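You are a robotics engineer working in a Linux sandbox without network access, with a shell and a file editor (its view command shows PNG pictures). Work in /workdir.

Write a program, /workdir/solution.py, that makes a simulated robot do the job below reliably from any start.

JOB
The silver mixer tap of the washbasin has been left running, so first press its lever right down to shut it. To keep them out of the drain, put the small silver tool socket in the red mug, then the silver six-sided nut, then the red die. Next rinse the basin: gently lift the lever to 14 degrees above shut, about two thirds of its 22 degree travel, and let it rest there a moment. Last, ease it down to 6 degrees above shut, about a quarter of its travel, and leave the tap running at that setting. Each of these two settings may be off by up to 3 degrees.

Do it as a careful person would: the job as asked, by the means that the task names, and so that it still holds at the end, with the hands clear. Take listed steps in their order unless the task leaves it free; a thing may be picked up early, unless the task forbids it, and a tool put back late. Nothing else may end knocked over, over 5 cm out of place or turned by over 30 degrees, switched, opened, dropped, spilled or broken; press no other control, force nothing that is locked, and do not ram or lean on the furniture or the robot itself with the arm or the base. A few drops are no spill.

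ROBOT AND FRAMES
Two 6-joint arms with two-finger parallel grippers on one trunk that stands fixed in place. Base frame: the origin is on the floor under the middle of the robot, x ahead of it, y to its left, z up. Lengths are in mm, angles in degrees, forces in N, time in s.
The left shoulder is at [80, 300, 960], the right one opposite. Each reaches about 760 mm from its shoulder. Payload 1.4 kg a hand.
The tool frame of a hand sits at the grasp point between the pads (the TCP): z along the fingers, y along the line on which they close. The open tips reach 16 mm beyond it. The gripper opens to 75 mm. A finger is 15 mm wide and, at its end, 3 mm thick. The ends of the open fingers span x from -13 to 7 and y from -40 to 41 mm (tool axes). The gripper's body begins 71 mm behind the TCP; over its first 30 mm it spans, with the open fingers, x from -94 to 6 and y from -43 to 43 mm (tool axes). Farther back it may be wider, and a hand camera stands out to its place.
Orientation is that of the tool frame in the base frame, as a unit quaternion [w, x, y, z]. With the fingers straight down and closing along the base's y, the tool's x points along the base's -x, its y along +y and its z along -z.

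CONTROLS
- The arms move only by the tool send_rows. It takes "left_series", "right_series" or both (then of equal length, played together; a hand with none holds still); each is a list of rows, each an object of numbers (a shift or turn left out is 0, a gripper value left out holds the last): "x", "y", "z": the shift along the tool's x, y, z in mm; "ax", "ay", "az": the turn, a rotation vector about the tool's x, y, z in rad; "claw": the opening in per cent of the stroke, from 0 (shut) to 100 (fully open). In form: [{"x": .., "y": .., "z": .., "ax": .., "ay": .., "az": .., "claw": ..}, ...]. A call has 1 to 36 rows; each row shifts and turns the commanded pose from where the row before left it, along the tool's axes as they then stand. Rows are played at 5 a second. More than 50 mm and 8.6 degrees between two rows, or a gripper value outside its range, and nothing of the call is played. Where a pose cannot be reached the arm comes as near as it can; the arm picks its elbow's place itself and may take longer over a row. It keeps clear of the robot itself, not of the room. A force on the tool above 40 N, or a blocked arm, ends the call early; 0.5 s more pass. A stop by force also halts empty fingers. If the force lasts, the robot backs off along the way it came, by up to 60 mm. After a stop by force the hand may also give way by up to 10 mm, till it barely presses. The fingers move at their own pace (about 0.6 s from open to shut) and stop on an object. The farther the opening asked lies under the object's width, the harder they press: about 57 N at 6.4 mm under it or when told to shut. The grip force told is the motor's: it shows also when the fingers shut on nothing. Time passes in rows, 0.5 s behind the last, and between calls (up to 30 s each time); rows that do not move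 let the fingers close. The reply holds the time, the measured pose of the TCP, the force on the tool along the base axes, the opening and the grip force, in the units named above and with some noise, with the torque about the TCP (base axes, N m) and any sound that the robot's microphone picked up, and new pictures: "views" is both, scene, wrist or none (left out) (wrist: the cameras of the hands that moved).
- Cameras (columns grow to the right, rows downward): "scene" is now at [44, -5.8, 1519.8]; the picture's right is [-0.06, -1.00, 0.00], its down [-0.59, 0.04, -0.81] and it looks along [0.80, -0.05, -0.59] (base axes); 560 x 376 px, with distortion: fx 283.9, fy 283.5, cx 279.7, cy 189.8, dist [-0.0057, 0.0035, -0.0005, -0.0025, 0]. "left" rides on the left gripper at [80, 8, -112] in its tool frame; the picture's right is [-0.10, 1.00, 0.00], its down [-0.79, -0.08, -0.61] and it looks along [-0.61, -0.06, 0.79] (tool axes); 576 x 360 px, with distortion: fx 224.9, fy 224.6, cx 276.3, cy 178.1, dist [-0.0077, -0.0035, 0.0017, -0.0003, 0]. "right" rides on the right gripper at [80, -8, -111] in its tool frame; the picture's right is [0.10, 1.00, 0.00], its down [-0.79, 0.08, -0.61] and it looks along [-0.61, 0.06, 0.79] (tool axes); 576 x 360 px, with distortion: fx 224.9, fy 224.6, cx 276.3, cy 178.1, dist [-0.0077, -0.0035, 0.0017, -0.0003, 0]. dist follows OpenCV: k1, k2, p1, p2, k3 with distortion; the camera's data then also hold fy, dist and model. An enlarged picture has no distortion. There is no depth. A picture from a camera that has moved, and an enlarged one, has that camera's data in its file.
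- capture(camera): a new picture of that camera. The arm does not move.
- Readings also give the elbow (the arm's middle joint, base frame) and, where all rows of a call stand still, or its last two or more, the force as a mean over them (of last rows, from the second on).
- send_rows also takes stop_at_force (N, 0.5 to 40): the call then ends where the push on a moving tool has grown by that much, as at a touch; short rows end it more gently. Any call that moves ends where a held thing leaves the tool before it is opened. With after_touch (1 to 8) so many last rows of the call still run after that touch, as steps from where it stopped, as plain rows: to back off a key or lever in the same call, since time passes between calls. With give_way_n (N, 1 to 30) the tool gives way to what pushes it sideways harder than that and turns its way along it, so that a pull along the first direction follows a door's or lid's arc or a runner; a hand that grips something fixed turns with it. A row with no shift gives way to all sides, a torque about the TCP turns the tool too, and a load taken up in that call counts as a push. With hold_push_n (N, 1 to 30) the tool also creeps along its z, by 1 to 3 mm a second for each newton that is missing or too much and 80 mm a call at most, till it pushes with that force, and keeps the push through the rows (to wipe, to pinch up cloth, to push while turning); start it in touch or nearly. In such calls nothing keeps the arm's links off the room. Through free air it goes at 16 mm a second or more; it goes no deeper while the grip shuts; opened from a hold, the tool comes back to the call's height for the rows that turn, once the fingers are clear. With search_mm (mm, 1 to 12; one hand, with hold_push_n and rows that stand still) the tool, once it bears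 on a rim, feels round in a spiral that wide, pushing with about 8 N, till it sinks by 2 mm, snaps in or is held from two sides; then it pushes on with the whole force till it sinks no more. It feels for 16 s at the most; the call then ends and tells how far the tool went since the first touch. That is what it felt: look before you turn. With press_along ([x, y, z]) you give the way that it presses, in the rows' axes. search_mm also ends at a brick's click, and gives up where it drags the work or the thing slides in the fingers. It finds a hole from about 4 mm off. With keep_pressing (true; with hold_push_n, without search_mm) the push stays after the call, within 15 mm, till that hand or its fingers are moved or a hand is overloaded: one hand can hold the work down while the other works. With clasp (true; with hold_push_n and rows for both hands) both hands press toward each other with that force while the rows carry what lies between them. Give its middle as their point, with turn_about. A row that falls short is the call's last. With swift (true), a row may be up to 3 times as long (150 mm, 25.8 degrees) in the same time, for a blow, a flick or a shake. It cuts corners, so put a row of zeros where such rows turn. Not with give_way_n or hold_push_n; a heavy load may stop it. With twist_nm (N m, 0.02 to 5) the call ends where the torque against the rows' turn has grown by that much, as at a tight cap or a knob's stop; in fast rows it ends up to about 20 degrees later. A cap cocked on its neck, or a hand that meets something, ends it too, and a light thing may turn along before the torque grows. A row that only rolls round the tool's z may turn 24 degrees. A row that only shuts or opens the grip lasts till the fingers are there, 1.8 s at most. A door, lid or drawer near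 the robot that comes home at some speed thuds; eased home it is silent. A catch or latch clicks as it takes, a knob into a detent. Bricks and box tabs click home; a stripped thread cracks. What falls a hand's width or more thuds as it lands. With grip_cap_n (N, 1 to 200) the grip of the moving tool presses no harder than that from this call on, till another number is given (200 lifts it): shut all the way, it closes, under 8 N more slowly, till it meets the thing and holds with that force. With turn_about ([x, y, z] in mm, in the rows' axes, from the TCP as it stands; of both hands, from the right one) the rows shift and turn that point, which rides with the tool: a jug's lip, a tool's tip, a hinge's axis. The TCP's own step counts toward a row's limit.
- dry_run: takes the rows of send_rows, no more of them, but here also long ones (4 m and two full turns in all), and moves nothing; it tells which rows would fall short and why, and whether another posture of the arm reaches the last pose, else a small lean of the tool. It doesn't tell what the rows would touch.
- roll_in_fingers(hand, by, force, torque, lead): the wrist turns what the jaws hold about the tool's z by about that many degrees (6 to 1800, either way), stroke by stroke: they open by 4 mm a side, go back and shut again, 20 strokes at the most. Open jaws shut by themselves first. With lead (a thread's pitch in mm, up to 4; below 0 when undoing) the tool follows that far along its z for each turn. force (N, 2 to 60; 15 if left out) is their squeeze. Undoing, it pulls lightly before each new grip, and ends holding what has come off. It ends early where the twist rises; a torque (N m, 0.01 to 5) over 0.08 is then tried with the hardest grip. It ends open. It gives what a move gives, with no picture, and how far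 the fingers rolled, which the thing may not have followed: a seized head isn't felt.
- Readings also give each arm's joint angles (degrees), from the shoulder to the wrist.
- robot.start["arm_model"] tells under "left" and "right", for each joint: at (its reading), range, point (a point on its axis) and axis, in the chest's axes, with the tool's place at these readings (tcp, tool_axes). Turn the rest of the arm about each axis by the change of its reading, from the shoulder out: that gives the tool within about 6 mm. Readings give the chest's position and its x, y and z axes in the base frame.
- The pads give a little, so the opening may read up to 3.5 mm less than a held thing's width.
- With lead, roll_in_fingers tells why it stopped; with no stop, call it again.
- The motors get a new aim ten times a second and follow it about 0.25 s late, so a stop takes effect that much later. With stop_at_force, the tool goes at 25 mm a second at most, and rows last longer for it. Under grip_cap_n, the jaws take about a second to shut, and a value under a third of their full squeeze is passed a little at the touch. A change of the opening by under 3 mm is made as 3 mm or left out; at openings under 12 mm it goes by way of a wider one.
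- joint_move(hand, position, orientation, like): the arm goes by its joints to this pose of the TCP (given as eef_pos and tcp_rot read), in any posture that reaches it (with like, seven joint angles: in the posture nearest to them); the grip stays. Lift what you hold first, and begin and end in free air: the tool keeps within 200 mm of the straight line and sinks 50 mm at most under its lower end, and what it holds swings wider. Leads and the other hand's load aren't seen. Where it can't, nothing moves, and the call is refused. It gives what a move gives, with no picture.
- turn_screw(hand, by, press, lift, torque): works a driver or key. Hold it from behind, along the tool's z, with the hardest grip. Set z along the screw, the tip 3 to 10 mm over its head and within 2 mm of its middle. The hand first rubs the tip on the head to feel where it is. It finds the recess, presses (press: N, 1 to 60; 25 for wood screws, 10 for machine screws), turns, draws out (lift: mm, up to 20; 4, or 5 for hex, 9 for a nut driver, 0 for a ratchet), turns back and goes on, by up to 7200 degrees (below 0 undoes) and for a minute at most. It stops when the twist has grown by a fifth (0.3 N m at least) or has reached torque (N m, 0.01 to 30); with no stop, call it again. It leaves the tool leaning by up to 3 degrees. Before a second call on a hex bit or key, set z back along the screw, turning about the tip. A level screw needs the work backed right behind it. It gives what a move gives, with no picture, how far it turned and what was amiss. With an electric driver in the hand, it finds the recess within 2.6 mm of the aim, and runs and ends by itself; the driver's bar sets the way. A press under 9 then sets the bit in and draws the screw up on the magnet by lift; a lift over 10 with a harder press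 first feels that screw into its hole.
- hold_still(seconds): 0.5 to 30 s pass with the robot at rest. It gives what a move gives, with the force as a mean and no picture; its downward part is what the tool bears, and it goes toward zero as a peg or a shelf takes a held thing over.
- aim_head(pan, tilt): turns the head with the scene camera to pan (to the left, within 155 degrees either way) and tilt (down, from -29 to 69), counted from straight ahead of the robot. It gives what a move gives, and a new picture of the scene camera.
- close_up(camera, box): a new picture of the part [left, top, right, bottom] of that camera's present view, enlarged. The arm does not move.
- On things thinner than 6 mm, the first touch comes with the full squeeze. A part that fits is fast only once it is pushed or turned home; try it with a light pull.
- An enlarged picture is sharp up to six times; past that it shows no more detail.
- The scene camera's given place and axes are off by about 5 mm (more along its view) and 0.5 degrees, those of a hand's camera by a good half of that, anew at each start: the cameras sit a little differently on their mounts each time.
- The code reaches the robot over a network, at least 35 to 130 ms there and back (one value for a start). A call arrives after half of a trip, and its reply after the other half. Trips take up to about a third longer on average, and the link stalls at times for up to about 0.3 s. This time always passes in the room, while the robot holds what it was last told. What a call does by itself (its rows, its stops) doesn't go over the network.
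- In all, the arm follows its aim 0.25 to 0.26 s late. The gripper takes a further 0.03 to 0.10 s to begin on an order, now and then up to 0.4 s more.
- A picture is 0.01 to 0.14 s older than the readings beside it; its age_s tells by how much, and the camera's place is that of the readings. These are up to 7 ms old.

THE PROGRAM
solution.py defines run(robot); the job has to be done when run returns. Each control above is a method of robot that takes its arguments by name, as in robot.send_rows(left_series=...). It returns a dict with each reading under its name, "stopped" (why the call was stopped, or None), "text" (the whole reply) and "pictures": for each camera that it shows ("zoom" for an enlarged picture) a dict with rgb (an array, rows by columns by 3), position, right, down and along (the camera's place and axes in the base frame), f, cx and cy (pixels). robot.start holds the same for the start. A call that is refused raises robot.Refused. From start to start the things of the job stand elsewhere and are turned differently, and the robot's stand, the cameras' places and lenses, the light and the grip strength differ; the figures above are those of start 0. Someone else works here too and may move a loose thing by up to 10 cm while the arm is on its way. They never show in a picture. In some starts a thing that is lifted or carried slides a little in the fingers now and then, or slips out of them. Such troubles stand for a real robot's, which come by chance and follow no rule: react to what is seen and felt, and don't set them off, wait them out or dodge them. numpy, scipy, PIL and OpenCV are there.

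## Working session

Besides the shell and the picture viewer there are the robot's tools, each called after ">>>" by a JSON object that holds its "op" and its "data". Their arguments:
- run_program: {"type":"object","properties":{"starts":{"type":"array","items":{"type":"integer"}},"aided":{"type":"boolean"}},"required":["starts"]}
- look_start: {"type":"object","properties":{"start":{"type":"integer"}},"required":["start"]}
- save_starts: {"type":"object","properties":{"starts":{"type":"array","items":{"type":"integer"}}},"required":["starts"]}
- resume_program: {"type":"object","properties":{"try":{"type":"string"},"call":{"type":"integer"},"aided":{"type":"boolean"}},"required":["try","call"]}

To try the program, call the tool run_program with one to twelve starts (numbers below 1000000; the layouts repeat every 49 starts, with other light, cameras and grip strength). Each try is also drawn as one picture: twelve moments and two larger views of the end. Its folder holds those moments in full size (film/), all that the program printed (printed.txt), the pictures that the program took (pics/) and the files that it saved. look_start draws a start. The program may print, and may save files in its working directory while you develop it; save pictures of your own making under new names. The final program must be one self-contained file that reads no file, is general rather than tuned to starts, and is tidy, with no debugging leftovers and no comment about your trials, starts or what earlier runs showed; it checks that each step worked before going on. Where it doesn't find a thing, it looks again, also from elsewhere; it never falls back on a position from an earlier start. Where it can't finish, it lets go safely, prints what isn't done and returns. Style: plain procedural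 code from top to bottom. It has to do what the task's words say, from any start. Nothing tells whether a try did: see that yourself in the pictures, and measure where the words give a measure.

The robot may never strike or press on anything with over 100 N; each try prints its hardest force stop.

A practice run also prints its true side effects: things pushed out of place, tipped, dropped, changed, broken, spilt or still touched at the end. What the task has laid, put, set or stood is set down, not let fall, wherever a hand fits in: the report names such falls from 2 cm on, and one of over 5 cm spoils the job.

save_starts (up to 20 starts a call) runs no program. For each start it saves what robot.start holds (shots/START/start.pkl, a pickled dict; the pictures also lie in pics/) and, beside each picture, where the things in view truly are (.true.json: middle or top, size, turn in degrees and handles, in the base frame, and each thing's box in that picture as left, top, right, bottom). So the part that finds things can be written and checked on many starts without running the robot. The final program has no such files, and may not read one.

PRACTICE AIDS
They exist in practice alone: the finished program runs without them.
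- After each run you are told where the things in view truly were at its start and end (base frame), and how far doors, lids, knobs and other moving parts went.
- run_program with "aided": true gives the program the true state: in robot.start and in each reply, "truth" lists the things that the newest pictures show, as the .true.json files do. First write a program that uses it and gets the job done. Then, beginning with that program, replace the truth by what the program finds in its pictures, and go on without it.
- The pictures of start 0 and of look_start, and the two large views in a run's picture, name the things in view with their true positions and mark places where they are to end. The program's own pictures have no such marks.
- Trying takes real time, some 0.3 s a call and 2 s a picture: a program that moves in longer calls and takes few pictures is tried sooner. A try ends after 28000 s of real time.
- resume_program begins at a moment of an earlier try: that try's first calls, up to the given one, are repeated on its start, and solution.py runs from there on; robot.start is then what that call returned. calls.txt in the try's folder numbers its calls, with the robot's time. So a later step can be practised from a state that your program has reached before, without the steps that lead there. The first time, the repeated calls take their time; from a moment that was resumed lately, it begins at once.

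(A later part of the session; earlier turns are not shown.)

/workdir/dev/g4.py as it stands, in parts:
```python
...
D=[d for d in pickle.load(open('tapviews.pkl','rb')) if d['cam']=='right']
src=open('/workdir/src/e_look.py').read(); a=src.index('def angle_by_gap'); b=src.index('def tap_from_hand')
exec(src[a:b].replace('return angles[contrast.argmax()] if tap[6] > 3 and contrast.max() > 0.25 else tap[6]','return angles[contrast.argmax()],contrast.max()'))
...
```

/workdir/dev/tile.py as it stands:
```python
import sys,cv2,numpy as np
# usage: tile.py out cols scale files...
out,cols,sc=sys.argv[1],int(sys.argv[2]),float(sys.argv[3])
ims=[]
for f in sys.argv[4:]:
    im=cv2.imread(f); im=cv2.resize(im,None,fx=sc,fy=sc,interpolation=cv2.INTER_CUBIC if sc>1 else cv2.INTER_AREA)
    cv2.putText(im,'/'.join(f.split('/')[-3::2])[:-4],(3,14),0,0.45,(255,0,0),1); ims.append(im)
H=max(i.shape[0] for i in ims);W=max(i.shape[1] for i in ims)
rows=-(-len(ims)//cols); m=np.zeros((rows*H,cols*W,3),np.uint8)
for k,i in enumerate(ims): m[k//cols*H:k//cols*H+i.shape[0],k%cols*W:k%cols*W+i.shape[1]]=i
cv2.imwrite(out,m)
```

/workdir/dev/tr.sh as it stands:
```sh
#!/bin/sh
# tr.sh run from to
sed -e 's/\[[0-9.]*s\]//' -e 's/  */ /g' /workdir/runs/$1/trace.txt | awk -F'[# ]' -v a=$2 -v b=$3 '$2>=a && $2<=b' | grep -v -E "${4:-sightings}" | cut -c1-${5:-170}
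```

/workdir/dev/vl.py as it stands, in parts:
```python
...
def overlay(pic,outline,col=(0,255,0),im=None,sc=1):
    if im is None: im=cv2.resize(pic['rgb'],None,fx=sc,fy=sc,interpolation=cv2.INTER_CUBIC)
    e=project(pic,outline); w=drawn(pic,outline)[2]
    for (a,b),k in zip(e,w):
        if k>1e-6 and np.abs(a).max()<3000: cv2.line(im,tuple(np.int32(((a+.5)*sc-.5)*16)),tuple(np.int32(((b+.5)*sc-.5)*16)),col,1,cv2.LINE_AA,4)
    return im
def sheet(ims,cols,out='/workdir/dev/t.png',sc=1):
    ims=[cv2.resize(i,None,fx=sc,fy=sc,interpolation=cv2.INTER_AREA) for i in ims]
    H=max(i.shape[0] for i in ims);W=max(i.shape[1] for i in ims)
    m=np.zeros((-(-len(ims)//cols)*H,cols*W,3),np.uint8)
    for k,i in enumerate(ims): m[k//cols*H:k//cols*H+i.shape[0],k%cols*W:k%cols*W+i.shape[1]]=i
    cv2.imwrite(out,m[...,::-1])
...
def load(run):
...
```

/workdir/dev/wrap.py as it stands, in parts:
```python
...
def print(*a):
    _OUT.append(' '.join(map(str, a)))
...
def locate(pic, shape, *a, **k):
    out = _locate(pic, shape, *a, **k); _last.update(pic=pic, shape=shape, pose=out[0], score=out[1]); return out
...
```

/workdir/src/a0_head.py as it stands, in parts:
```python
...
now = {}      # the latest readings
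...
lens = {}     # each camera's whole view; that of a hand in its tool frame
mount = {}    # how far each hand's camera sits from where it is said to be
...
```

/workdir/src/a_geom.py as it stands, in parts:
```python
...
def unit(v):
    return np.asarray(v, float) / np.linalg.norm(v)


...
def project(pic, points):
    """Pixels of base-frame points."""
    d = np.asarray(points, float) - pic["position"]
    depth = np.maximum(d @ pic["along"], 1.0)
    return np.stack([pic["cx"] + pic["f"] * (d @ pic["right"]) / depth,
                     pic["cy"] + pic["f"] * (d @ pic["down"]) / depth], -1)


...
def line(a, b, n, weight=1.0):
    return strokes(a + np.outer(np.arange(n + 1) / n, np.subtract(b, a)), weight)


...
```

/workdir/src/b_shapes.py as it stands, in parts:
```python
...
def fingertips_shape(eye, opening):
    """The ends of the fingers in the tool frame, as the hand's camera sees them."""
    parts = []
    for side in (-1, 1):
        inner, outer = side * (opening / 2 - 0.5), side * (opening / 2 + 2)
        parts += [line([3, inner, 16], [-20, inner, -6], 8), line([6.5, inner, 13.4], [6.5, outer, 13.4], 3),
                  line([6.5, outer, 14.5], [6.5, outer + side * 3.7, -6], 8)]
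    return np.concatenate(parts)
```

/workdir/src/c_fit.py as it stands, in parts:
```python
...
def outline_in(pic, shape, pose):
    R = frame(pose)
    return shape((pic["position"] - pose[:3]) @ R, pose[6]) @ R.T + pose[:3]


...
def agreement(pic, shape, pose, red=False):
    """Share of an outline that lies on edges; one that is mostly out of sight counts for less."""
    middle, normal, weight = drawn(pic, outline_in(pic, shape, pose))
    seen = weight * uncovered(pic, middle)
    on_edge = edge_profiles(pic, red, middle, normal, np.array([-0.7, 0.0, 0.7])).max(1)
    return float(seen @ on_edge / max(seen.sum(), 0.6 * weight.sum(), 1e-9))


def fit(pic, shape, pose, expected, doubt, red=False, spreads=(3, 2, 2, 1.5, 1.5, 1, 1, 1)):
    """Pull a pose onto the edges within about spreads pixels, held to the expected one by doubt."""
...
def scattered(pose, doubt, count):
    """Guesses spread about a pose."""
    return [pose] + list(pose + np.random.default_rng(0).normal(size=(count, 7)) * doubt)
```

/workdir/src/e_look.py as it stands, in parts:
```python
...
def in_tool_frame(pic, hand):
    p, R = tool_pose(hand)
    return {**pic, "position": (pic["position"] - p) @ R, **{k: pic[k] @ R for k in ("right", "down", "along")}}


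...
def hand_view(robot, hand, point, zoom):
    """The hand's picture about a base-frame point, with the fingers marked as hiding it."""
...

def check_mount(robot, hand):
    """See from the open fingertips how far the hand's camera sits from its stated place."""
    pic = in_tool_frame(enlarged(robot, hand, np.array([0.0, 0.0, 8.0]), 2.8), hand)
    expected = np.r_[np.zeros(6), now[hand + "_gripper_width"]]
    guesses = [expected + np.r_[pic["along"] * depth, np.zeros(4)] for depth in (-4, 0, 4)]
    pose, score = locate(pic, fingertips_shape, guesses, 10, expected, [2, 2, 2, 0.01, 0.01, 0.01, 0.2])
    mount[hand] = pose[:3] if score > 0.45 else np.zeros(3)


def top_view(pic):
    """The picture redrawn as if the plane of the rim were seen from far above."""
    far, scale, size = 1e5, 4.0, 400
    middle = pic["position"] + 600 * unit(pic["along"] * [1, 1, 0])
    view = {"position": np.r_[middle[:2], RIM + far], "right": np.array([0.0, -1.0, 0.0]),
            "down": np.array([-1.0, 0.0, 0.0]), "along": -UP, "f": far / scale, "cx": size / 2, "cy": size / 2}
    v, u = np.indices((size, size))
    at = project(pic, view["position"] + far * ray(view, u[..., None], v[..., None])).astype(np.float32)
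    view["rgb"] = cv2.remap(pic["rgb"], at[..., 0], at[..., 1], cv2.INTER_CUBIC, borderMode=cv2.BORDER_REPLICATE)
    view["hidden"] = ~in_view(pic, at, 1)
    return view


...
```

View /workdir/dev/t.png

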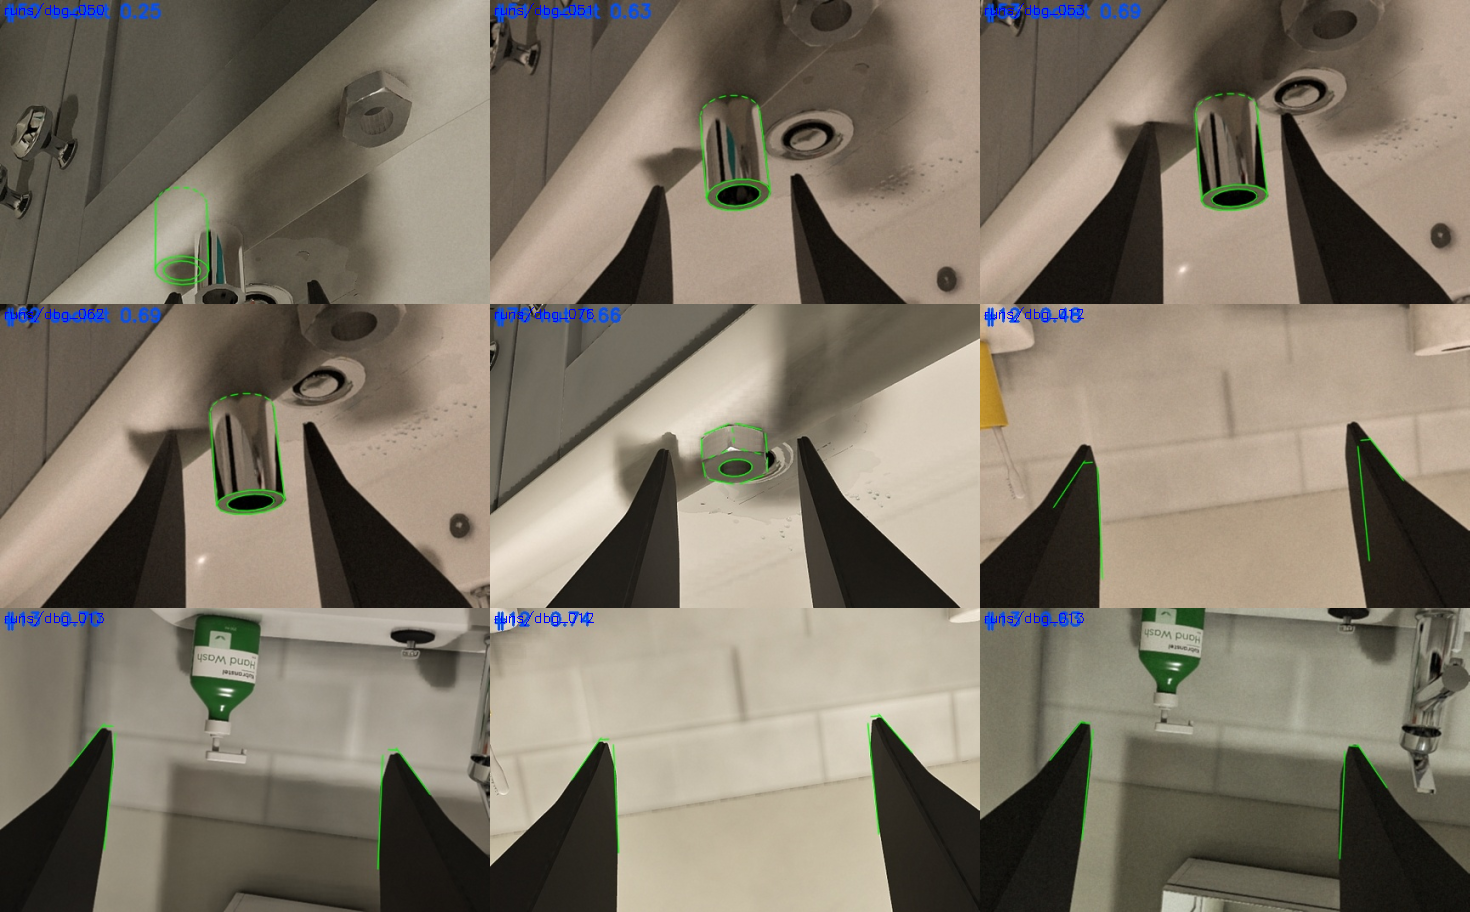

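```bash
cd /workdir/dev && cat > m1.py <<'EOF'
from vl import *
import re
ims=[]
P=[]
for r in sorted(glob.glob('/workdir/runs/01[567]_*')):
    r=r.split('/')[-1]; tr=open(f'/workdir/runs/{r}/trace.txt').read(); V={v['i']:v for v in load(r)}
    for m in re.finditer(r'#(\d+) t\d+ check_mount (\w+) (\[.*?\])',tr):
        v=V[int(m[1])]; now.update(v['st']); P.append((r,m[2],in_tool_frame(dict(v['pic']),m[2]),now[m[2]+'_gripper_width'],m[3]))
pickle.dump(P,open('mounts.pkl','wb')); print(len(P))
EOF
python m1.py; cat > m2.py <<'EOF'
from vl import *
P=pickle.load(open('mounts.pkl','rb')); ims=[]
for r,h,pic,w,old in P:
    expected = np.r_[np.zeros(6), w]
    grey=pic['rgb'].mean(2)
    dark=np.median(cv2.remap(grey.astype(np.float32),project(pic,np.array([[[x,s*(w/2+3),z] for s in(-1,1) for x,z in ((0,-4),(-5,-8),(-10,-10),(0,-12))]])).astype(np.float32),None,cv2.INTER_LINEAR))
    pic['rgb']=np.maximum(pic['rgb'],min(255,int(1.5*dark+10)))
    guesses = [expected + np.r_[pic["along"] * depth, np.zeros(4)] for depth in (-8,-4, 0, 4,8)]
    pose, score = locate(pic, fingertips_shape, guesses, 10, expected, [3, 3, 3, 0.01, 0.01, 0.01, 0.2])
    print(r,h,old,pose[:3],'%.2f %.0f'%(score,dark), 'along %.1f down %.1f'%(pose[:3]@pic['along'],pose[:3]@pic['down']))
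    ims.append(overlay(pic,outline_in(pic,fingertips_shape,pose))[90:330])
sheet(ims[-24:],4,sc=0.7)
EOF
python m2.py; cd ..; dev/tr.sh 017_start10 13 30 'sightings|nod' 200
```

```text
#13 t16 check_mount right [-0.4 -4.5 1.4] s0.72 
#14 t20 go right [ 682.1 -182.3 1053.5] err [-0.3 -1.3 -1.6] lean 0 q4 95 F [-1.2, -0.8, -0.2] 
#15 t20 angle_by_gap fit 20.7 gap 21.9 true 20.0 
#15 t20 tap_from_hand [ 31.6 3.2 -13.1 -0.9 -1.3 -1.4 21.3] true 20.0 off [ 3.5 -8.3 162.2] F [-1.2, -0.8, -0.2] s0.44 
#16 t23 go right [ 776.6 -168.2 1033.2] err [ 0.1 -0.4 -0.4] lean 0 q4 59 F [-8.0, -0.9, 0.4] 
#17 t23 angle_by_gap fit 22.3 gap 22.3 true 20.0 
#17 t23 tap_from_hand [ 32.5 4.7 -12.6 -2.1 -2.5 -0.7 22. ] true 20.0 off [ 2. 0.3 64.8] F [-8.0, -0.9, 0.4] s0.35 
#18 t25 go right [ 809.1 -163.3 1030.2] err [-0.3 -1.2 0.1] lean 0 q4 36 F [-9.1, -0.9, -0.2] 
#19 t25 angle_by_gap fit 24.3 gap 25.6 true 20.0 
#19 t25 tap_from_hand [ 31.7 -0.1 -13.1 -2.5 -2.3 -1.2 22. ] true 20.0 off [-2.4 -0.5 31.4] F [-9.1, -0.9, -0.2] s0.33 
#20 t27 go right [ 840.2 -163.6 1028.4] err [-17.5 -2.7 -0.9] lean 11 q4 28 F [-4.5, -0.8, 3.1] 
#21 t27 angle_by_gap fit 22.3 gap 23.8 true 20.0 
#21 t27 tap_from_hand None true 20.0 off None F [-4.5, -0.8, 3.1] s0.27 
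#22 t29 grip right 75 -> 75.0 0.1 N at [ 822.4 -167.2 1028.5] 
#23 t31 go right [ 772.4 -167.7 1028.5] err [ 0.8 -0.3 -3.7] lean 1 q4 67 F [7.5, 1.4, -2.5] 
#24 t33 go right [ 692.4 -168.5 1028.5] err [ 0.7 0.8 -3.5] lean 0 q4 98 F [7.3, 0.8, -2.5] 
#25 t36 go right [ 346. -347.7 1010. ] err [-0.4 0.3 3.6] lean 1 q4 143 F [1.5, 1.3, 2.2] 
#26 t36 tap_from_head [ 885.2 -165.6 988.9 0. 0.1 182.2 19.1] true [879.0, -157.0, 985.0] 18.9 s0.52 
#27 t40 go right [ 679.5 -181.4 1054.1] err [-0.9 0.5 -0.4] lean 1 q4 96 F [-8.0, -1.8, 0.3] 
#28 t40 angle_by_gap fit 18.2 gap 18.5 true 18.9 
#28 t40 tap_from_hand [-1.1 5.8 -5.9 -1.6 -0.8 -2.5 18.4] true 18.9 off [ 10.9 -6.4 130.9] F [-8.0, -1.8, 0.3] s0.44 
#29 t43 go right [ 741.8 -162.4 1039.7] err [-0.2 0.6 -0. ] lean 0 q4 74 F [-5.9, -2.0, -0.4] 
#30 t43 angle_by_gap fit 18.8 gap 18.7 true 18.9 
#30 t43 tap_from_hand [ 0.3 7.9 -5.7 -1.6 0. -1.1 18.7] true 18.9 off [-0.9 2. 67.2] F [-5.9, -2.0, -0.4] s0.54 Traceback (most recent call last):
  File "/workdir/dev/m1.py", line 6, in <module>
    r=r.split('/')[-1]; tr=open(f'/workdir/runs/{r}/trace.txt').read(); V={v['i']:v for v in load(r)}
                           ~~~~^^^^^^^^^^^^^^^^^^^^^^^^^^^^^^^^
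FileNotFoundError: [Errno 2] No such file or directory: '/workdir/runs/015_start10/trace.txt'
Traceback (most recent call last):
  File "/workdir/dev/m2.py", line 2, in <module>
    P=pickle.load(open('mounts.pkl','rb')); ims=[]
                  ~~~~^^^^^^^^^^^^^^^^^^^
FileNotFoundError: [Errno 2] No such file or directory: 'mounts.pkl'
```

View /workdir/dev/t.png

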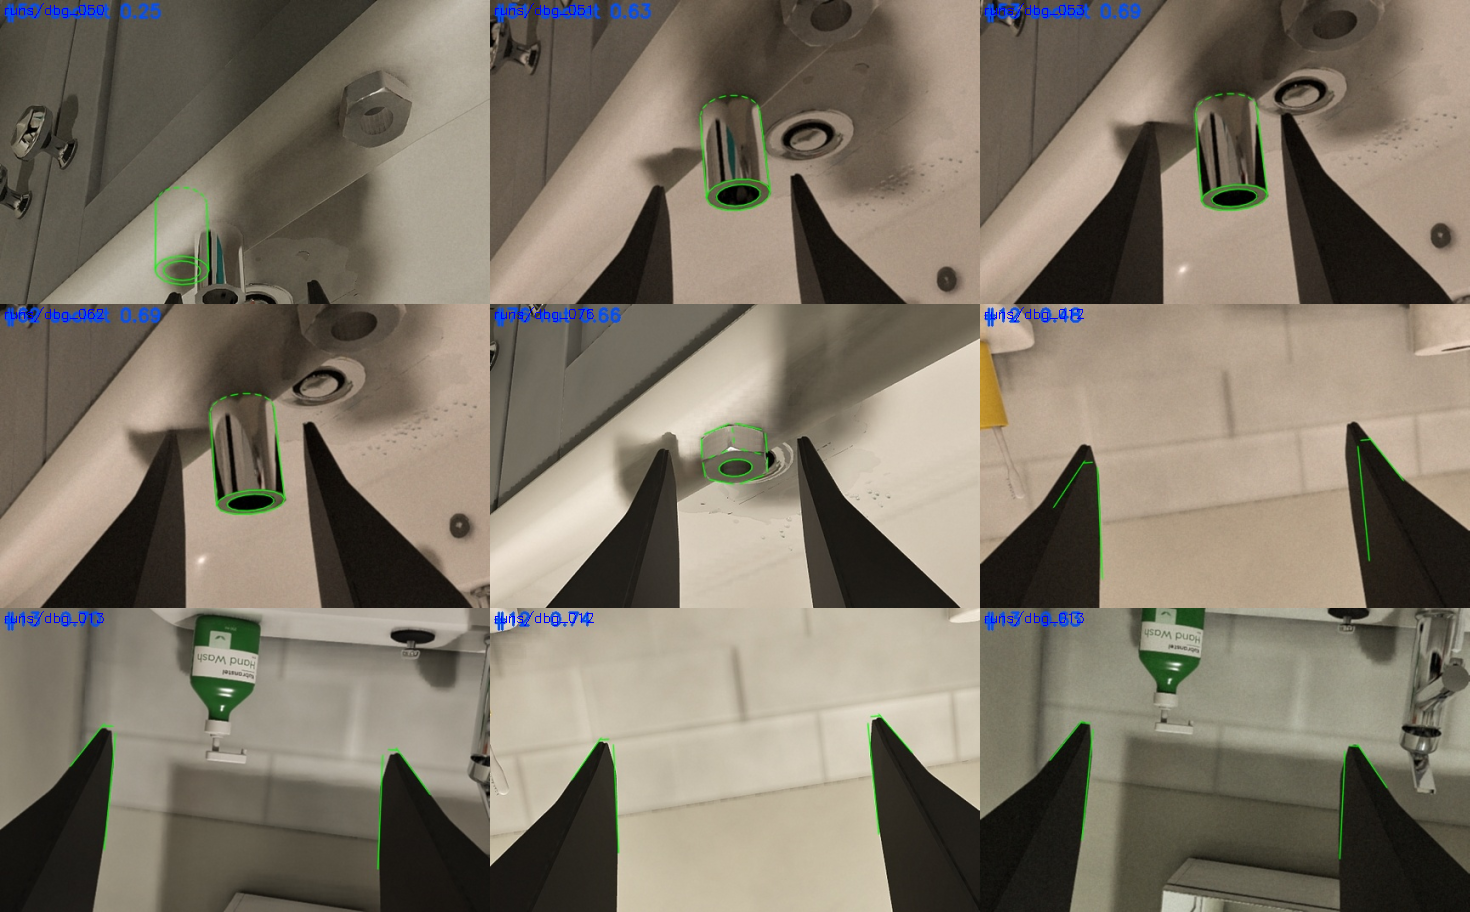

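```bash
cd /workdir/dev && sed -i 's/01\[567\]/01[67]/' m1.py && python m1.py && python m2.py; cd ..; python dev/tile.py dev/t2.png 3 0.85 runs/017_start10/dbg_0{15,17,19,21,28,30}.jpg
```

```text
36
016_start1 left [ 2.5 -1.1 -4.2] [ 2.6 -1.1 -4.1] 0.71 28 along -4.8 down 0.5
016_start1 right [-0.4 -0.4  2.7] [-0.4 -0.4  3.3] 0.76 22 along 2.8 down -1.7
016_start3 left [ 0.6 -2.9  0.7] [ 0.7 -2.9  1.3] 0.73 39 along 0.8 down -1.1
016_start3 right [-0.2  1.9  1.5] [-0.2  1.9  2.2] 0.75 28 along 1.9 down -1.0
016_start4 left [-1.6 -1.   0. ] [-1.5 -1.   0.7] 0.77 32 along 1.5 down 0.9
016_start4 right [ 2.9  1.7 -1.8] [ 3.   1.7 -1.6] 0.68 23 along -3.0 down -1.3
016_start6 left [ 0.6 -2.3 -0.6] [ 0.6 -2.4 -0.3] 0.74 35 along -0.5 down -0.1
016_start6 right [-3.6 -0.6  3.7] [-3.6 -0.6  4.1] 0.72 22 along 5.4 down 0.3
016_start7 left [-1.8 -3.   2.7] [-1.7 -3.   3.3] 0.75 26 along 3.8 down -0.4
016_start7 right [ 3.  -0.4  2.1] [ 3.1 -0.4  2.9] 0.74 22 along 0.4 down -4.2
016_start8 left [ 1.9 -1.9  0.7] [ 1.9 -1.9  1. ] 0.72 33 along -0.2 down -2.0
016_start8 right [0.6 0.4 3.2] [0.6 0.4 4. ] 0.70 27 along 2.8 down -2.9
017_start0 left [-0.5 -2.3  2.2] [-0.5 -2.4  2.9] 0.77 26 along 2.7 down -1.2
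017_start0 right [-0.4 -1.2 -0.1] [-0.4 -1.2  0.1] 0.71 22 along 0.2 down 0.2
017_start10 left [ 2.5 -2.5 -0.2] [ 2.6 -2.5  0. ] 0.72 28 along -1.4 down -1.8
017_start10 right [-0.4 -4.5  1.4] [-0.4 -4.5  2.2] 0.71 22 along 1.7 down -1.4
017_start11 left [-1.8 -0.6  3.4] [-1.9 -0.6  4.1] 0.74 30 along 4.4 down -1.0
017_start11 right [ 1.5 -1.5  0.3] [ 1.5 -1.5  0.7] 0.70 16 along -0.5 down -1.8
017_start12 left [-6.1 -0.3 -3. ] [-5.6 -2.4  7. ] 0.76 30 along 9.1 down 0.3
017_start12 right [-0.7  1.5 -3.5] [-0.6  1.5 -3.4] 0.70 24 along -2.2 down 2.7
017_start13 left [-0.9 -0.6  2.4] [-0.9 -0.6  2.9] 0.75 36 along 2.9 down -1.0
017_start13 right [1.  1.3 1.8] [1.  1.3 2.2] 0.76 29 along 1.2 down -2.0
017_start14 left [1.9 3.2 3.5] [2.  3.2 4. ] 0.73 34 along 1.8 down -4.3
017_start14 right [ 3.3 -2.5  4.4] [ 3.3 -2.5  4.6] 0.72 28 along 1.5 down -5.7
017_start15 left [-1.2  1.4  3.5] [-1.2  1.4  3.9] 0.75 39 along 3.7 down -1.5
017_start15 right [-4.6 -1.2  4.4] [-5.  -1.3  6.6] 0.71 21 along 8.2 down -0.2
017_start16 left [ 4.4  2.7 -0.6] [ 4.5  2.7 -0.2] 0.69 41 along -3.1 down -3.7
017_start16 right [-1.5 -0.3  4.2] [-1.6 -0.3  4.8] 0.75 26 along 4.8 down -1.8
017_start17 left [ 3.   0.4 -1. ] [ 3.1  0.4 -1.1] 0.71 34 along -2.8 down -1.8
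017_start17 right [-4.3 -0.4  4.7] [-4.8 -0.5  6.9] 0.72 20 along 8.3 down -0.5
017_start2 left [-0.5 -1.7  0.8] [-0.5 -1.7  1.2] 0.72 49 along 1.3 down -0.2
017_start2 right [-0.4  1.2 -0. ] [-0.4  1.2  0.2] 0.74 28 along 0.4 down 0.3
017_start5 left [-3.5 -1.5  5.3] [-3.9 -1.4  7.2] 0.73 44 along 8.2 down -1.2
017_start5 right [-0.7 -1.4  6.1] [-0.9 -1.4  6.8] 0.73 25 along 5.8 down -3.6
017_start9 left [-2.5 -3.7  5.1] [-2.6 -3.7  5.8] 0.75 30 along 6.4 down -1.2
017_start9 right [ 1.9  0.8 -1.8] [ 2.   0.8 -1.5] 0.70 28 along -2.3 down -0.6
```

View /workdir/dev/t.png

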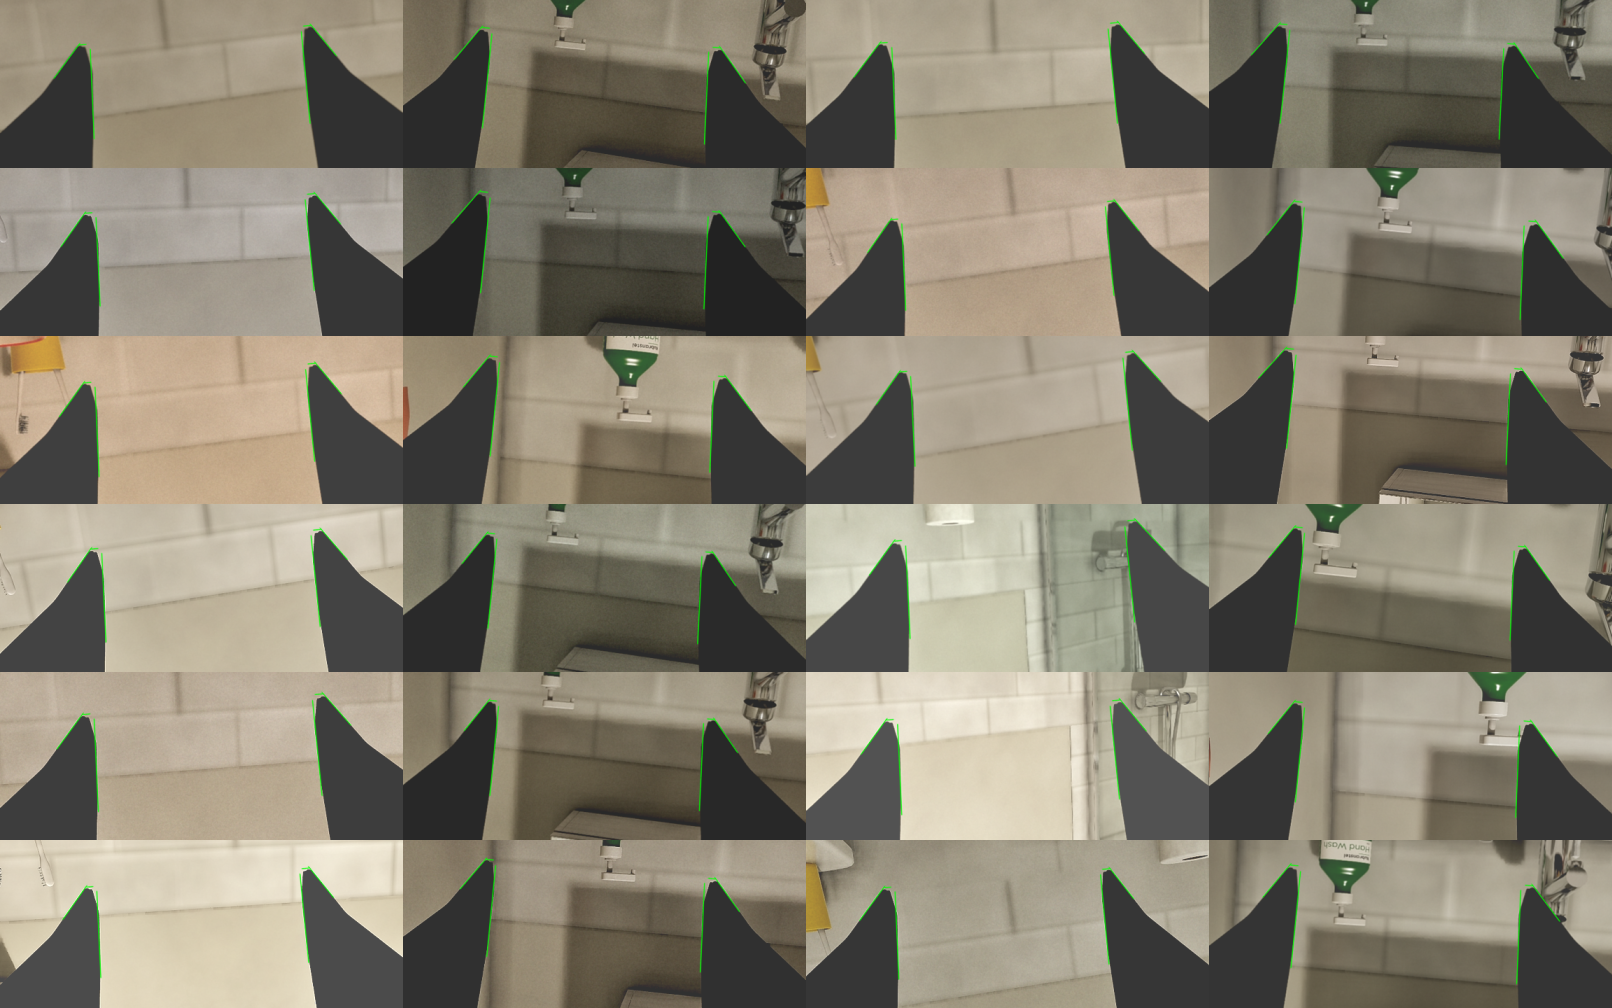

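View /workdir/dev/t2.png

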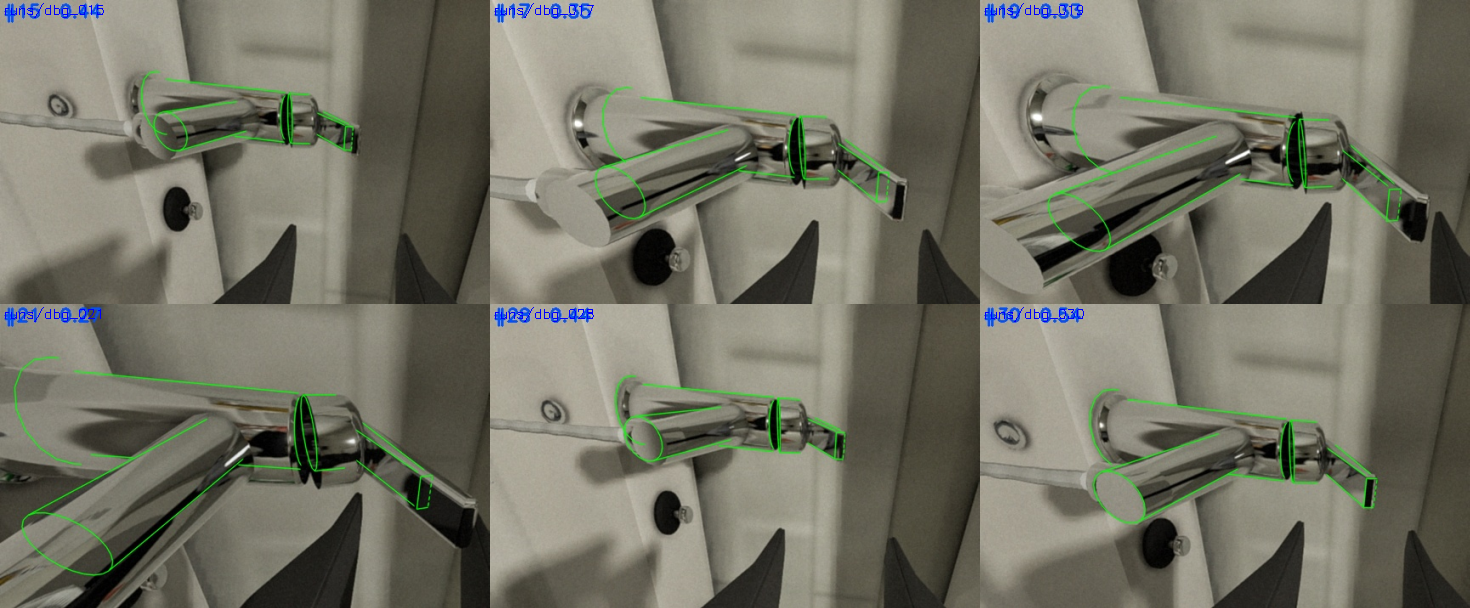

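```bash
cd /workdir && python - <<'EOF'
s=open('src/e_look.py').read()
a=s.index('def check_mount'); b=s.index('def top_view')
s=s[:a]+'''def check_mount(robot, hand):
    """See from the open fingertips how far the hand's camera sits from its stated place."""
    pic = in_tool_frame(enlarged(robot, hand, np.array([0.0, 0.0, 8.0]), 2.8), hand)
    pic["rgb"] = np.maximum(pic["rgb"], int(1.5 * np.percentile(pic["rgb"], 8)) + 12)
    expected = np.r_[np.zeros(6), now[hand + "_gripper_width"]]
    guesses = [expected + np.r_[pic["along"] * depth, np.zeros(4)] for depth in range(-12, 13, 4)]
    pose, score = locate(pic, fingertips_shape, guesses, 10, expected, [3, 3, 3, 0.01, 0.01, 0.01, 0.2])
    mount[hand] = pose[:3] if score > 0.55 else np.zeros(3)


'''+s[b:]
open('src/e_look.py','w').write(s)
s=open('src/b_shapes.py').read()
s=s.replace('''        parts += [line([3, inner, 16], [-20, inner, -6], 8), line([6.5, inner, 13.4], [6.5, outer, 13.4], 3),
                  line([6.5, outer, 14.5], [6.5, outer + side * 3.7, -6], 8)]''','''        parts += [line([3, inner, 18], [-20, inner, -4], 8), line([6.5, inner, 15.5], [6.5, outer, 15.5], 3),
                  line([6.5, outer, 16.5], [6.5, outer + side * 3.7, -4], 8)]''')
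open('src/b_shapes.py','w').write(s)
EOF
cd dev && cat > m3.py <<'EOF'
from vl import *
P=pickle.load(open('mounts.pkl','rb')); M=[]
for r,h,pic,w,old in P:
    enlarged=lambda *a:pic; in_tool_frame=lambda p,h:p; now[h+'_gripper_width']=w
    exec(open('/workdir/src/e_look.py').read().split('def check_mount')[1].split('def top_view')[0].join(['def cm','']))
    cm(None,h); M.append(mount[h])
M=np.array(M); print(M.T, M.mean(0), M.std(0))
EOF
python m3.py
cat > k4.py <<'EOF'
# approach views of the tap with the prior used -> apviews.pkl
from vl import *
import re
out=[]
for r in sorted(glob.glob('/workdir/runs/01[67]_*')):
    r=r.split('/')[-1]; lines=open(f'/workdir/runs/{r}/trace.txt').read().split('\n'); V={v['i']:v for v in load(r)}
    head=None; mt=np.zeros(3); k=0
    for l in lines:
        m=re.match(r'#(\d+) t\d+ (tap_from_head|tap_from_hand|check_mount right) \[([^\]]*)\]',l)
        if not m: continue
        i=int(m[1]); a=np.array(m[3].split(),float)
        if m[2].startswith('check'): mt=a; continue
        v=V[i]; pic=dict(v['pic'])
        if m[2]=='tap_from_head': head=prev=a; k=0; continue
        pose=np.r_[head[:6]+a[:6],a[6]]; now.update(v['st']); mount['right']=mt
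        class Rb:
            def close_up(s,**k): return {'pictures':{'zoom':pic}}
        lens['right']={**pic}; pic=hand_view(Rb(),'right',pose[:3],2)
        if k<4: out.append(dict(run=r,i=i,k=k,pic=pic,pose=pose,prior=prev,true=v['T']['tap lever']['now']))
        prev=pose; k+=1
pickle.dump(out,open('apviews.pkl','wb')); print(len(out))
EOF
python k4.py
```

```text
[[ 2.6 -0.4  0.7 -0.2 -1.5  3.   0.6 -3.7 -1.8  3.   1.9  0.6 -0.5 -0.4  2.5 -0.4 -1.9  1.5 -5.7 -0.6 -0.9  1.   1.9  3.3 -1.2 -5.   4.5 -1.6  3.1 -4.8 -0.5 -0.4 -4.  -0.9 -2.7  2. ]
 [-1.1 -0.4 -2.9  2.  -1.   1.7 -2.3 -0.6 -3.  -0.4 -1.9  0.4 -2.4 -1.2 -2.5 -4.5 -0.6 -1.5 -2.4  1.5 -0.6  1.3  3.2 -2.5  1.4 -1.3  2.7 -0.3  0.4 -0.5 -1.7  1.2 -1.4 -1.4 -3.7  0.8]
 [-6.1  1.3 -0.8  0.3 -1.4 -3.6 -2.3  2.2  1.3  0.8 -0.8  1.9  0.8 -1.8 -1.9  0.2  2.1 -1.3  5.1 -5.3  0.9  0.2  2.1  2.7  2.   4.8 -2.2  2.9 -3.   5.1 -0.8 -1.7  5.3  4.8  3.8 -3.5]] [-0.2 -0.7  0.4] [2.5 1.8 2.9]
139
```

```bash
cd /workdir/dev && cat > k5.py <<'EOF'
from vl import *
D=pickle.load(open('apviews.pkl','rb'))
def search(pic,expected,doubt,count,rounds):
    loose = 1.5 * np.array(doubt)
    pose, score = locate(pic, tap_shape, scattered(expected, doubt, count), 3 * doubt[0] + 4, expected, loose, keep=6)
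    out=[(score,pose)]
    for _ in range(rounds):
        sight=pose[:3]-pic['position']
        tries=[pose]+[fit(pic,tap_shape,pose+np.r_[sight*s,0,0,0,0],pose+np.r_[sight*s,0,0,0,0],[8,8,8,3,3,3,2],spreads=(5,4,3,3,2,2,1.5,1,1)) for s in (-.1,-.06,-.03,0,.03,.06,.1)]
        score,pose=max(((agreement(pic,tap_shape,p),p) for p in tries),key=lambda r:r[0]); out.append((score,pose))
    return out
for d in D:
    if d['k']>1: continue
    t=time.time(); pic=d['pic']
    o=search(pic,d['prior'],[12,12,12,2.5,2.5,2.5,1] if d['k']==0 else [4,4,4,1.2,1.2,1.2,1],60 if d['k']==0 else 25,2)
    nxt=[e for e in D if e['run']==d['run'] and d['i']<e['i']<d['i']+8][-1]
    print(d['run'],d['i'],d['k'],' | '.join('%.2f d%.0f a%.1f'%(s,(p-nxt['pose'])[:3]@unit(p[:3]-pic['position']),p[6]-d['true']) for s,p in o),'%.1fs'%(time.time()-t), o[-1][1][:6]-d['prior'][:6] if d['k']==0 else '')
    for k in [k for k in pic if not isinstance(k,str)]: del pic[k]
EOF
python k5.py
```

```text
016_start1 15 0 0.41 d14 a-2.3 | 0.54 d3 a-0.5 | 0.54 d3 a0.3 0.7s [-14.8  10.5  36.3   2.3  -3.4  -0.2]
016_start1 17 1 0.46 d5 a-1.6 | 0.53 d1 a-0.2 | 0.54 d0 a0.2 0.5s 
016_start1 113 0 0.45 d6 a-3.2 | 0.54 d-8 a-2.0 | 0.55 d-7 a-1.6 0.7s [-16.8   9.7  38.3   2.3  -3.3  -0.4]
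016_start1 115 1 0.46 d4 a-1.9 | 0.57 d-5 a-0.1 | 0.58 d-6 a-0.1 0.5s 
016_start3 15 0 0.39 d7 a1.4 | 0.44 d8 a1.9 | 0.44 d8 a1.9 0.7s [ 12.6   2.2 -11.3   3.8   0.4   1.4]
016_start3 17 1 0.48 d6 a3.0 | 0.49 d3 a1.1 | 0.49 d2 a0.6 0.5s 
016_start3 177 0 0.45 d-3 a2.1 | 0.48 d6 a1.0 | 0.48 d6 a1.0 0.7s [ 14.5  -1.3 -10.4   3.4   0.7   1.4]
016_start3 179 1 0.53 d3 a0.8 | 0.53 d3 a0.8 | 0.53 d4 a0.9 0.5s 
016_start4 15 0 0.54 d10 a1.6 | 0.55 d8 a0.5 | 0.55 d8 a0.5 0.7s [ 1.5 -6.1  1.3  3.7  1.4  0.2]
016_start4 17 1 0.56 d5 a0.4 | 0.56 d5 a0.4 | 0.56 d5 a0.4 0.5s 
016_start4 110 0 0.54 d8 a1.3 | 0.57 d10 a0.8 | 0.57 d10 a0.8 0.7s [ 7.  -7.5 -1.2  3.1  1.5  0.3]
016_start4 112 1 0.55 d5 a0.2 | 0.55 d4 a-0.2 | 0.55 d4 a-0.3 0.5s 
016_start6 15 0 0.46 d-2 a0.0 | 0.47 d3 a-0.3 | 0.47 d2 a-0.4 0.7s [-18.   -1.5  -8.5  -1.7   0.9  -0.8]
016_start6 17 1 0.54 d5 a1.9 | 0.54 d5 a1.9 | 0.54 d5 a1.9 0.5s 
016_start6 129 0 0.54 d9 a1.0 | 0.54 d9 a1.0 | 0.54 d9 a1.0 0.7s [ -8.4  -1.3 -12.1  -1.9   1.4   0.2]
016_start6 131 1 0.57 d5 a0.3 | 0.57 d4 a0.2 | 0.57 d4 a0.2 0.5s 
016_start7 15 0 0.53 d4 a0.7 | 0.53 d4 a0.7 | 0.53 d4 a0.7 0.7s [-2.8 12.4 13.6  1.2 -0.7  2.1]
016_start7 17 1 0.57 d3 a0.1 | 0.57 d3 a0.1 | 0.57 d3 a0.1 0.5s 
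016_start7 111 0 0.47 d5 a4.9 | 0.53 d9 a5.0 | 0.53 d9 a5.0 0.7s [ 3.3 11.9 11.1  1.5 -0.1  3.5]
016_start7 113 1 0.54 d6 a3.1 | 0.54 d6 a3.1 | 0.54 d6 a3.1 0.5s 
016_start8 15 0 0.49 d1 a1.0 | 0.54 d11 a2.4 | 0.54 d13 a3.0 0.7s [ 10.2  -1.4 -32.8   3.8   4.8  -0.1]
016_start8 17 1 0.57 d5 a0.2 | 0.58 d5 a0.1 | 0.58 d5 a0.1 0.5s 
016_start8 113 0 0.45 d-1 a1.6 | 0.57 d14 a1.9 | 0.57 d14 a2.0 0.8s [ 17.9  -2.8 -31.8   3.    3.8   0.2]
016_start8 115 1 0.52 d4 a3.0 | 0.55 d4 a2.0 | 0.56 d5 a0.6 0.5s 
017_start0 15 0 0.54 d3 a-0.0 | 0.54 d4 a0.3 | 0.54 d4 a0.4 0.7s [-9.9 11.4  1.4  0.6 -0.   4.1]
017_start0 17 1 0.56 d3 a0.2 | 0.56 d3 a0.2 | 0.56 d3 a0.2 0.5s 
017_start0 110 0 0.59 d3 a-0.0 | 0.59 d4 a0.1 | 0.59 d4 a0.1 0.7s [-5.1 10.7  0.3 -0.   0.6  4.4]
017_start0 112 1 0.57 d1 a-0.8 | 0.57 d1 a-0.8 | 0.57 d1 a-0.8 0.5s 
017_start10 15 0 0.44 d-1 a0.7 | 0.44 d-1 a0.7 | 0.44 d-1 a0.7 0.8s [ 30.9   3.5 -12.9  -1.1  -1.   -1.4]
017_start10 17 1 0.35 d-1 a2.4 | 0.49 d-35 a1.9 | 0.51 d-37 a0.3 0.5s 
017_start10 28 0 0.44 d3 a0.5 | 0.45 d2 a-0.9 | 0.45 d2 a-0.9 0.7s [-1.3  5.9 -5.9 -1.7 -0.8 -2.5]
017_start10 30 1 0.54 d3 a-0.1 | 0.54 d4 a-0.1 | 0.54 d4 a-0.1 0.5s 
017_start10 121 0 0.49 d3 a1.8 | 0.50 d11 a0.6 | 0.51 d10 a0.2 0.7s [10.1  5.6 -9.7 -2.1  1.3 -0.6]
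017_start10 123 1 0.55 d6 a0.7 | 0.55 d6 a0.4 | 0.55 d6 a0.6 0.5s 
017_start11 15 0 0.50 d4 a-0.2 | 0.50 d5 a0.1 | 0.51 d5 a0.2 0.7s [10.4 -6.5  0.2 -1.8  0.3  2.5]
017_start11 17 1 0.53 d3 a-0.1 | 0.53 d3 a-0.1 | 0.53 d3 a-0.1 0.5s 
017_start11 120 0 0.51 d8 a1.7 | 0.55 d7 a0.4 | 0.55 d7 a0.4 0.7s [12.8 -5.9 -0.8 -2.6  0.6  2.5]
017_start11 122 1 0.54 d3 a-0.4 | 0.54 d3 a-0.4 | 0.54 d3 a-0.4 0.5s 
017_start12 15 0 0.51 d8 a-0.2 | 0.54 d8 a1.1 | 0.55 d8 a1.7 0.7s [15.9  1.9  5.7  1.8  0.2  2.2]
017_start12 17 1 0.61 d2 a-0.1 | 0.61 d2 a-0.1 | 0.61 d2 a-0.1 0.5s 
017_start13 15 0 0.41 d28 a-1.5 | 0.46 d-4 a-0.4 | 0.46 d-3 a-0.1 0.7s [-12.4   8.9  26.5   0.7  -3.8  -0.5]
017_start13 17 1 0.55 d3 a-0.4 | 0.56 d3 a-0.1 | 0.56 d3 a-0.1 0.5s 
017_start13 111 0 0.47 d8 a2.0 | 0.49 d8 a0.9 | 0.51 d5 a0.1 0.7s [-1.8  6.9 24.   0.5 -1.5  1.2]
017_start13 113 1 0.53 d5 a0.9 | 0.53 d5 a0.9 | 0.53 d5 a0.9 0.5s 
017_start14 15 0 0.48 d8 a-0.8 | 0.53 d6 a-0.4 | 0.53 d6 a-0.4 0.7s [ 21.4  -2.3 -10.7  -1.    2.1   2.2]
017_start14 17 1 0.60 d3 a-0.1 | 0.60 d3 a-0.1 | 0.60 d3 a-0.1 0.5s 
017_start14 112 0 0.58 d8 a0.3 | 0.58 d10 a0.7 | 0.59 d9 a0.6 0.7s [ 23.4  -1.2 -10.9  -1.2   2.    2.3]
017_start14 114 1 0.59 d4 a-0.0 | 0.59 d4 a-0.0 | 0.59 d4 a-0.0 0.5s 
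017_start15 15 0 0.52 d9 a1.4 | 0.52 d13 a2.5 | 0.53 d14 a2.9 0.7s [ 22.    0.3 -11.2   2.3   2.    2.4]
017_start15 17 1 0.54 d4 a0.2 | 0.54 d4 a0.2 | 0.54 d4 a0.2 0.5s 
017_start15 126 0 0.54 d7 a0.4 | 0.54 d8 a0.5 | 0.54 d8 a0.5 0.8s [20.5  0.1 -8.4  1.1  2.   1.2]
017_start15 128 1 0.55 d2 a-0.8 | 0.55 d2 a-0.6 | 0.55 d2 a-0.6 0.5s 
017_start16 15 0 0.61 d9 a1.3 | 0.61 d8 a1.3 | 0.61 d8 a1.3 0.8s [-6.8 -6.6 26.1  2.5 -4.   0.3]
017_start16 17 1 0.58 d4 a0.3 | 0.58 d4 a0.3 | 0.58 d4 a0.3 0.6s 
017_start16 108 0 0.56 d7 a0.4 | 0.57 d2 a-0.7 | 0.57 d2 a-0.9 0.8s [-9.  -7.4 29.4  2.  -3.9 -0.3]
017_start16 110 1 0.59 d4 a0.4 | 0.59 d4 a0.3 | 0.59 d4 a0.3 0.6s 
017_start17 15 0 0.57 d4 a0.1 | 0.57 d4 a0.1 | 0.57 d4 a0.1 0.8s [  2.2  -0.6 -10.8   0.6   1.8   2.3]
017_start17 17 1 0.58 d4 a0.0 | 0.58 d4 a0.0 | 0.58 d4 a0.0 0.6s 
017_start17 111 0 0.58 d6 a0.5 | 0.58 d6 a0.5 | 0.58 d6 a0.5 0.8s [  7.3  -1.2 -10.9   0.3   1.2   3.1]
017_start17 113 1 0.60 d1 a-0.9 | 0.60 d1 a-0.9 | 0.60 d1 a-0.9 0.6s 
017_start2 15 0 0.55 d2 a-0.7 | 0.56 d2 a-0.5 | 0.56 d2 a-0.5 0.9s [10.5 -1.6  2.2 -1.2  1.   1.5]
017_start2 17 1 0.54 d2 a-0.2 | 0.54 d2 a-0.2 | 0.54 d2 a-0.2 0.6s 
017_start2 109 0 0.50 d2 a0.2 | 0.50 d2 a0.2 | 0.50 d2 a0.2 0.8s [11.4 -2.2  1.  -1.3  1.1  0.2]
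017_start2 111 1 0.58 d5 a0.6 | 0.58 d5 a0.6 | 0.58 d5 a0.6 0.5s 
017_start5 15 0 0.45 d-1 a-1.0 | 0.46 d-2 a-0.9 | 0.46 d-1 a-0.7 0.7s [10.2  6.5 -8.7 -0.5  0.5 -2.1]
017_start5 17 1 0.53 d4 a0.1 | 0.53 d4 a0.2 | 0.53 d4 a0.2 0.5s 
017_start5 110 0 0.46 d-4 a0.5 | 0.51 d5 a-0.1 | 0.51 d6 a-0.1 0.7s [ 18.3   7.2 -11.9  -0.9   2.5   0.2]
017_start5 112 1 0.57 d4 a0.4 | 0.57 d4 a0.4 | 0.57 d4 a0.4 0.5s 
017_start9 15 0 0.59 d8 a1.9 | 0.60 d8 a2.3 | 0.60 d9 a2.4 0.7s [ -9.9 -13.6  33.6   2.   -3.4  -1. ]
017_start9 17 1 0.57 d4 a0.3 | 0.57 d4 a0.3 | 0.57 d4 a0.3 0.5s 
```

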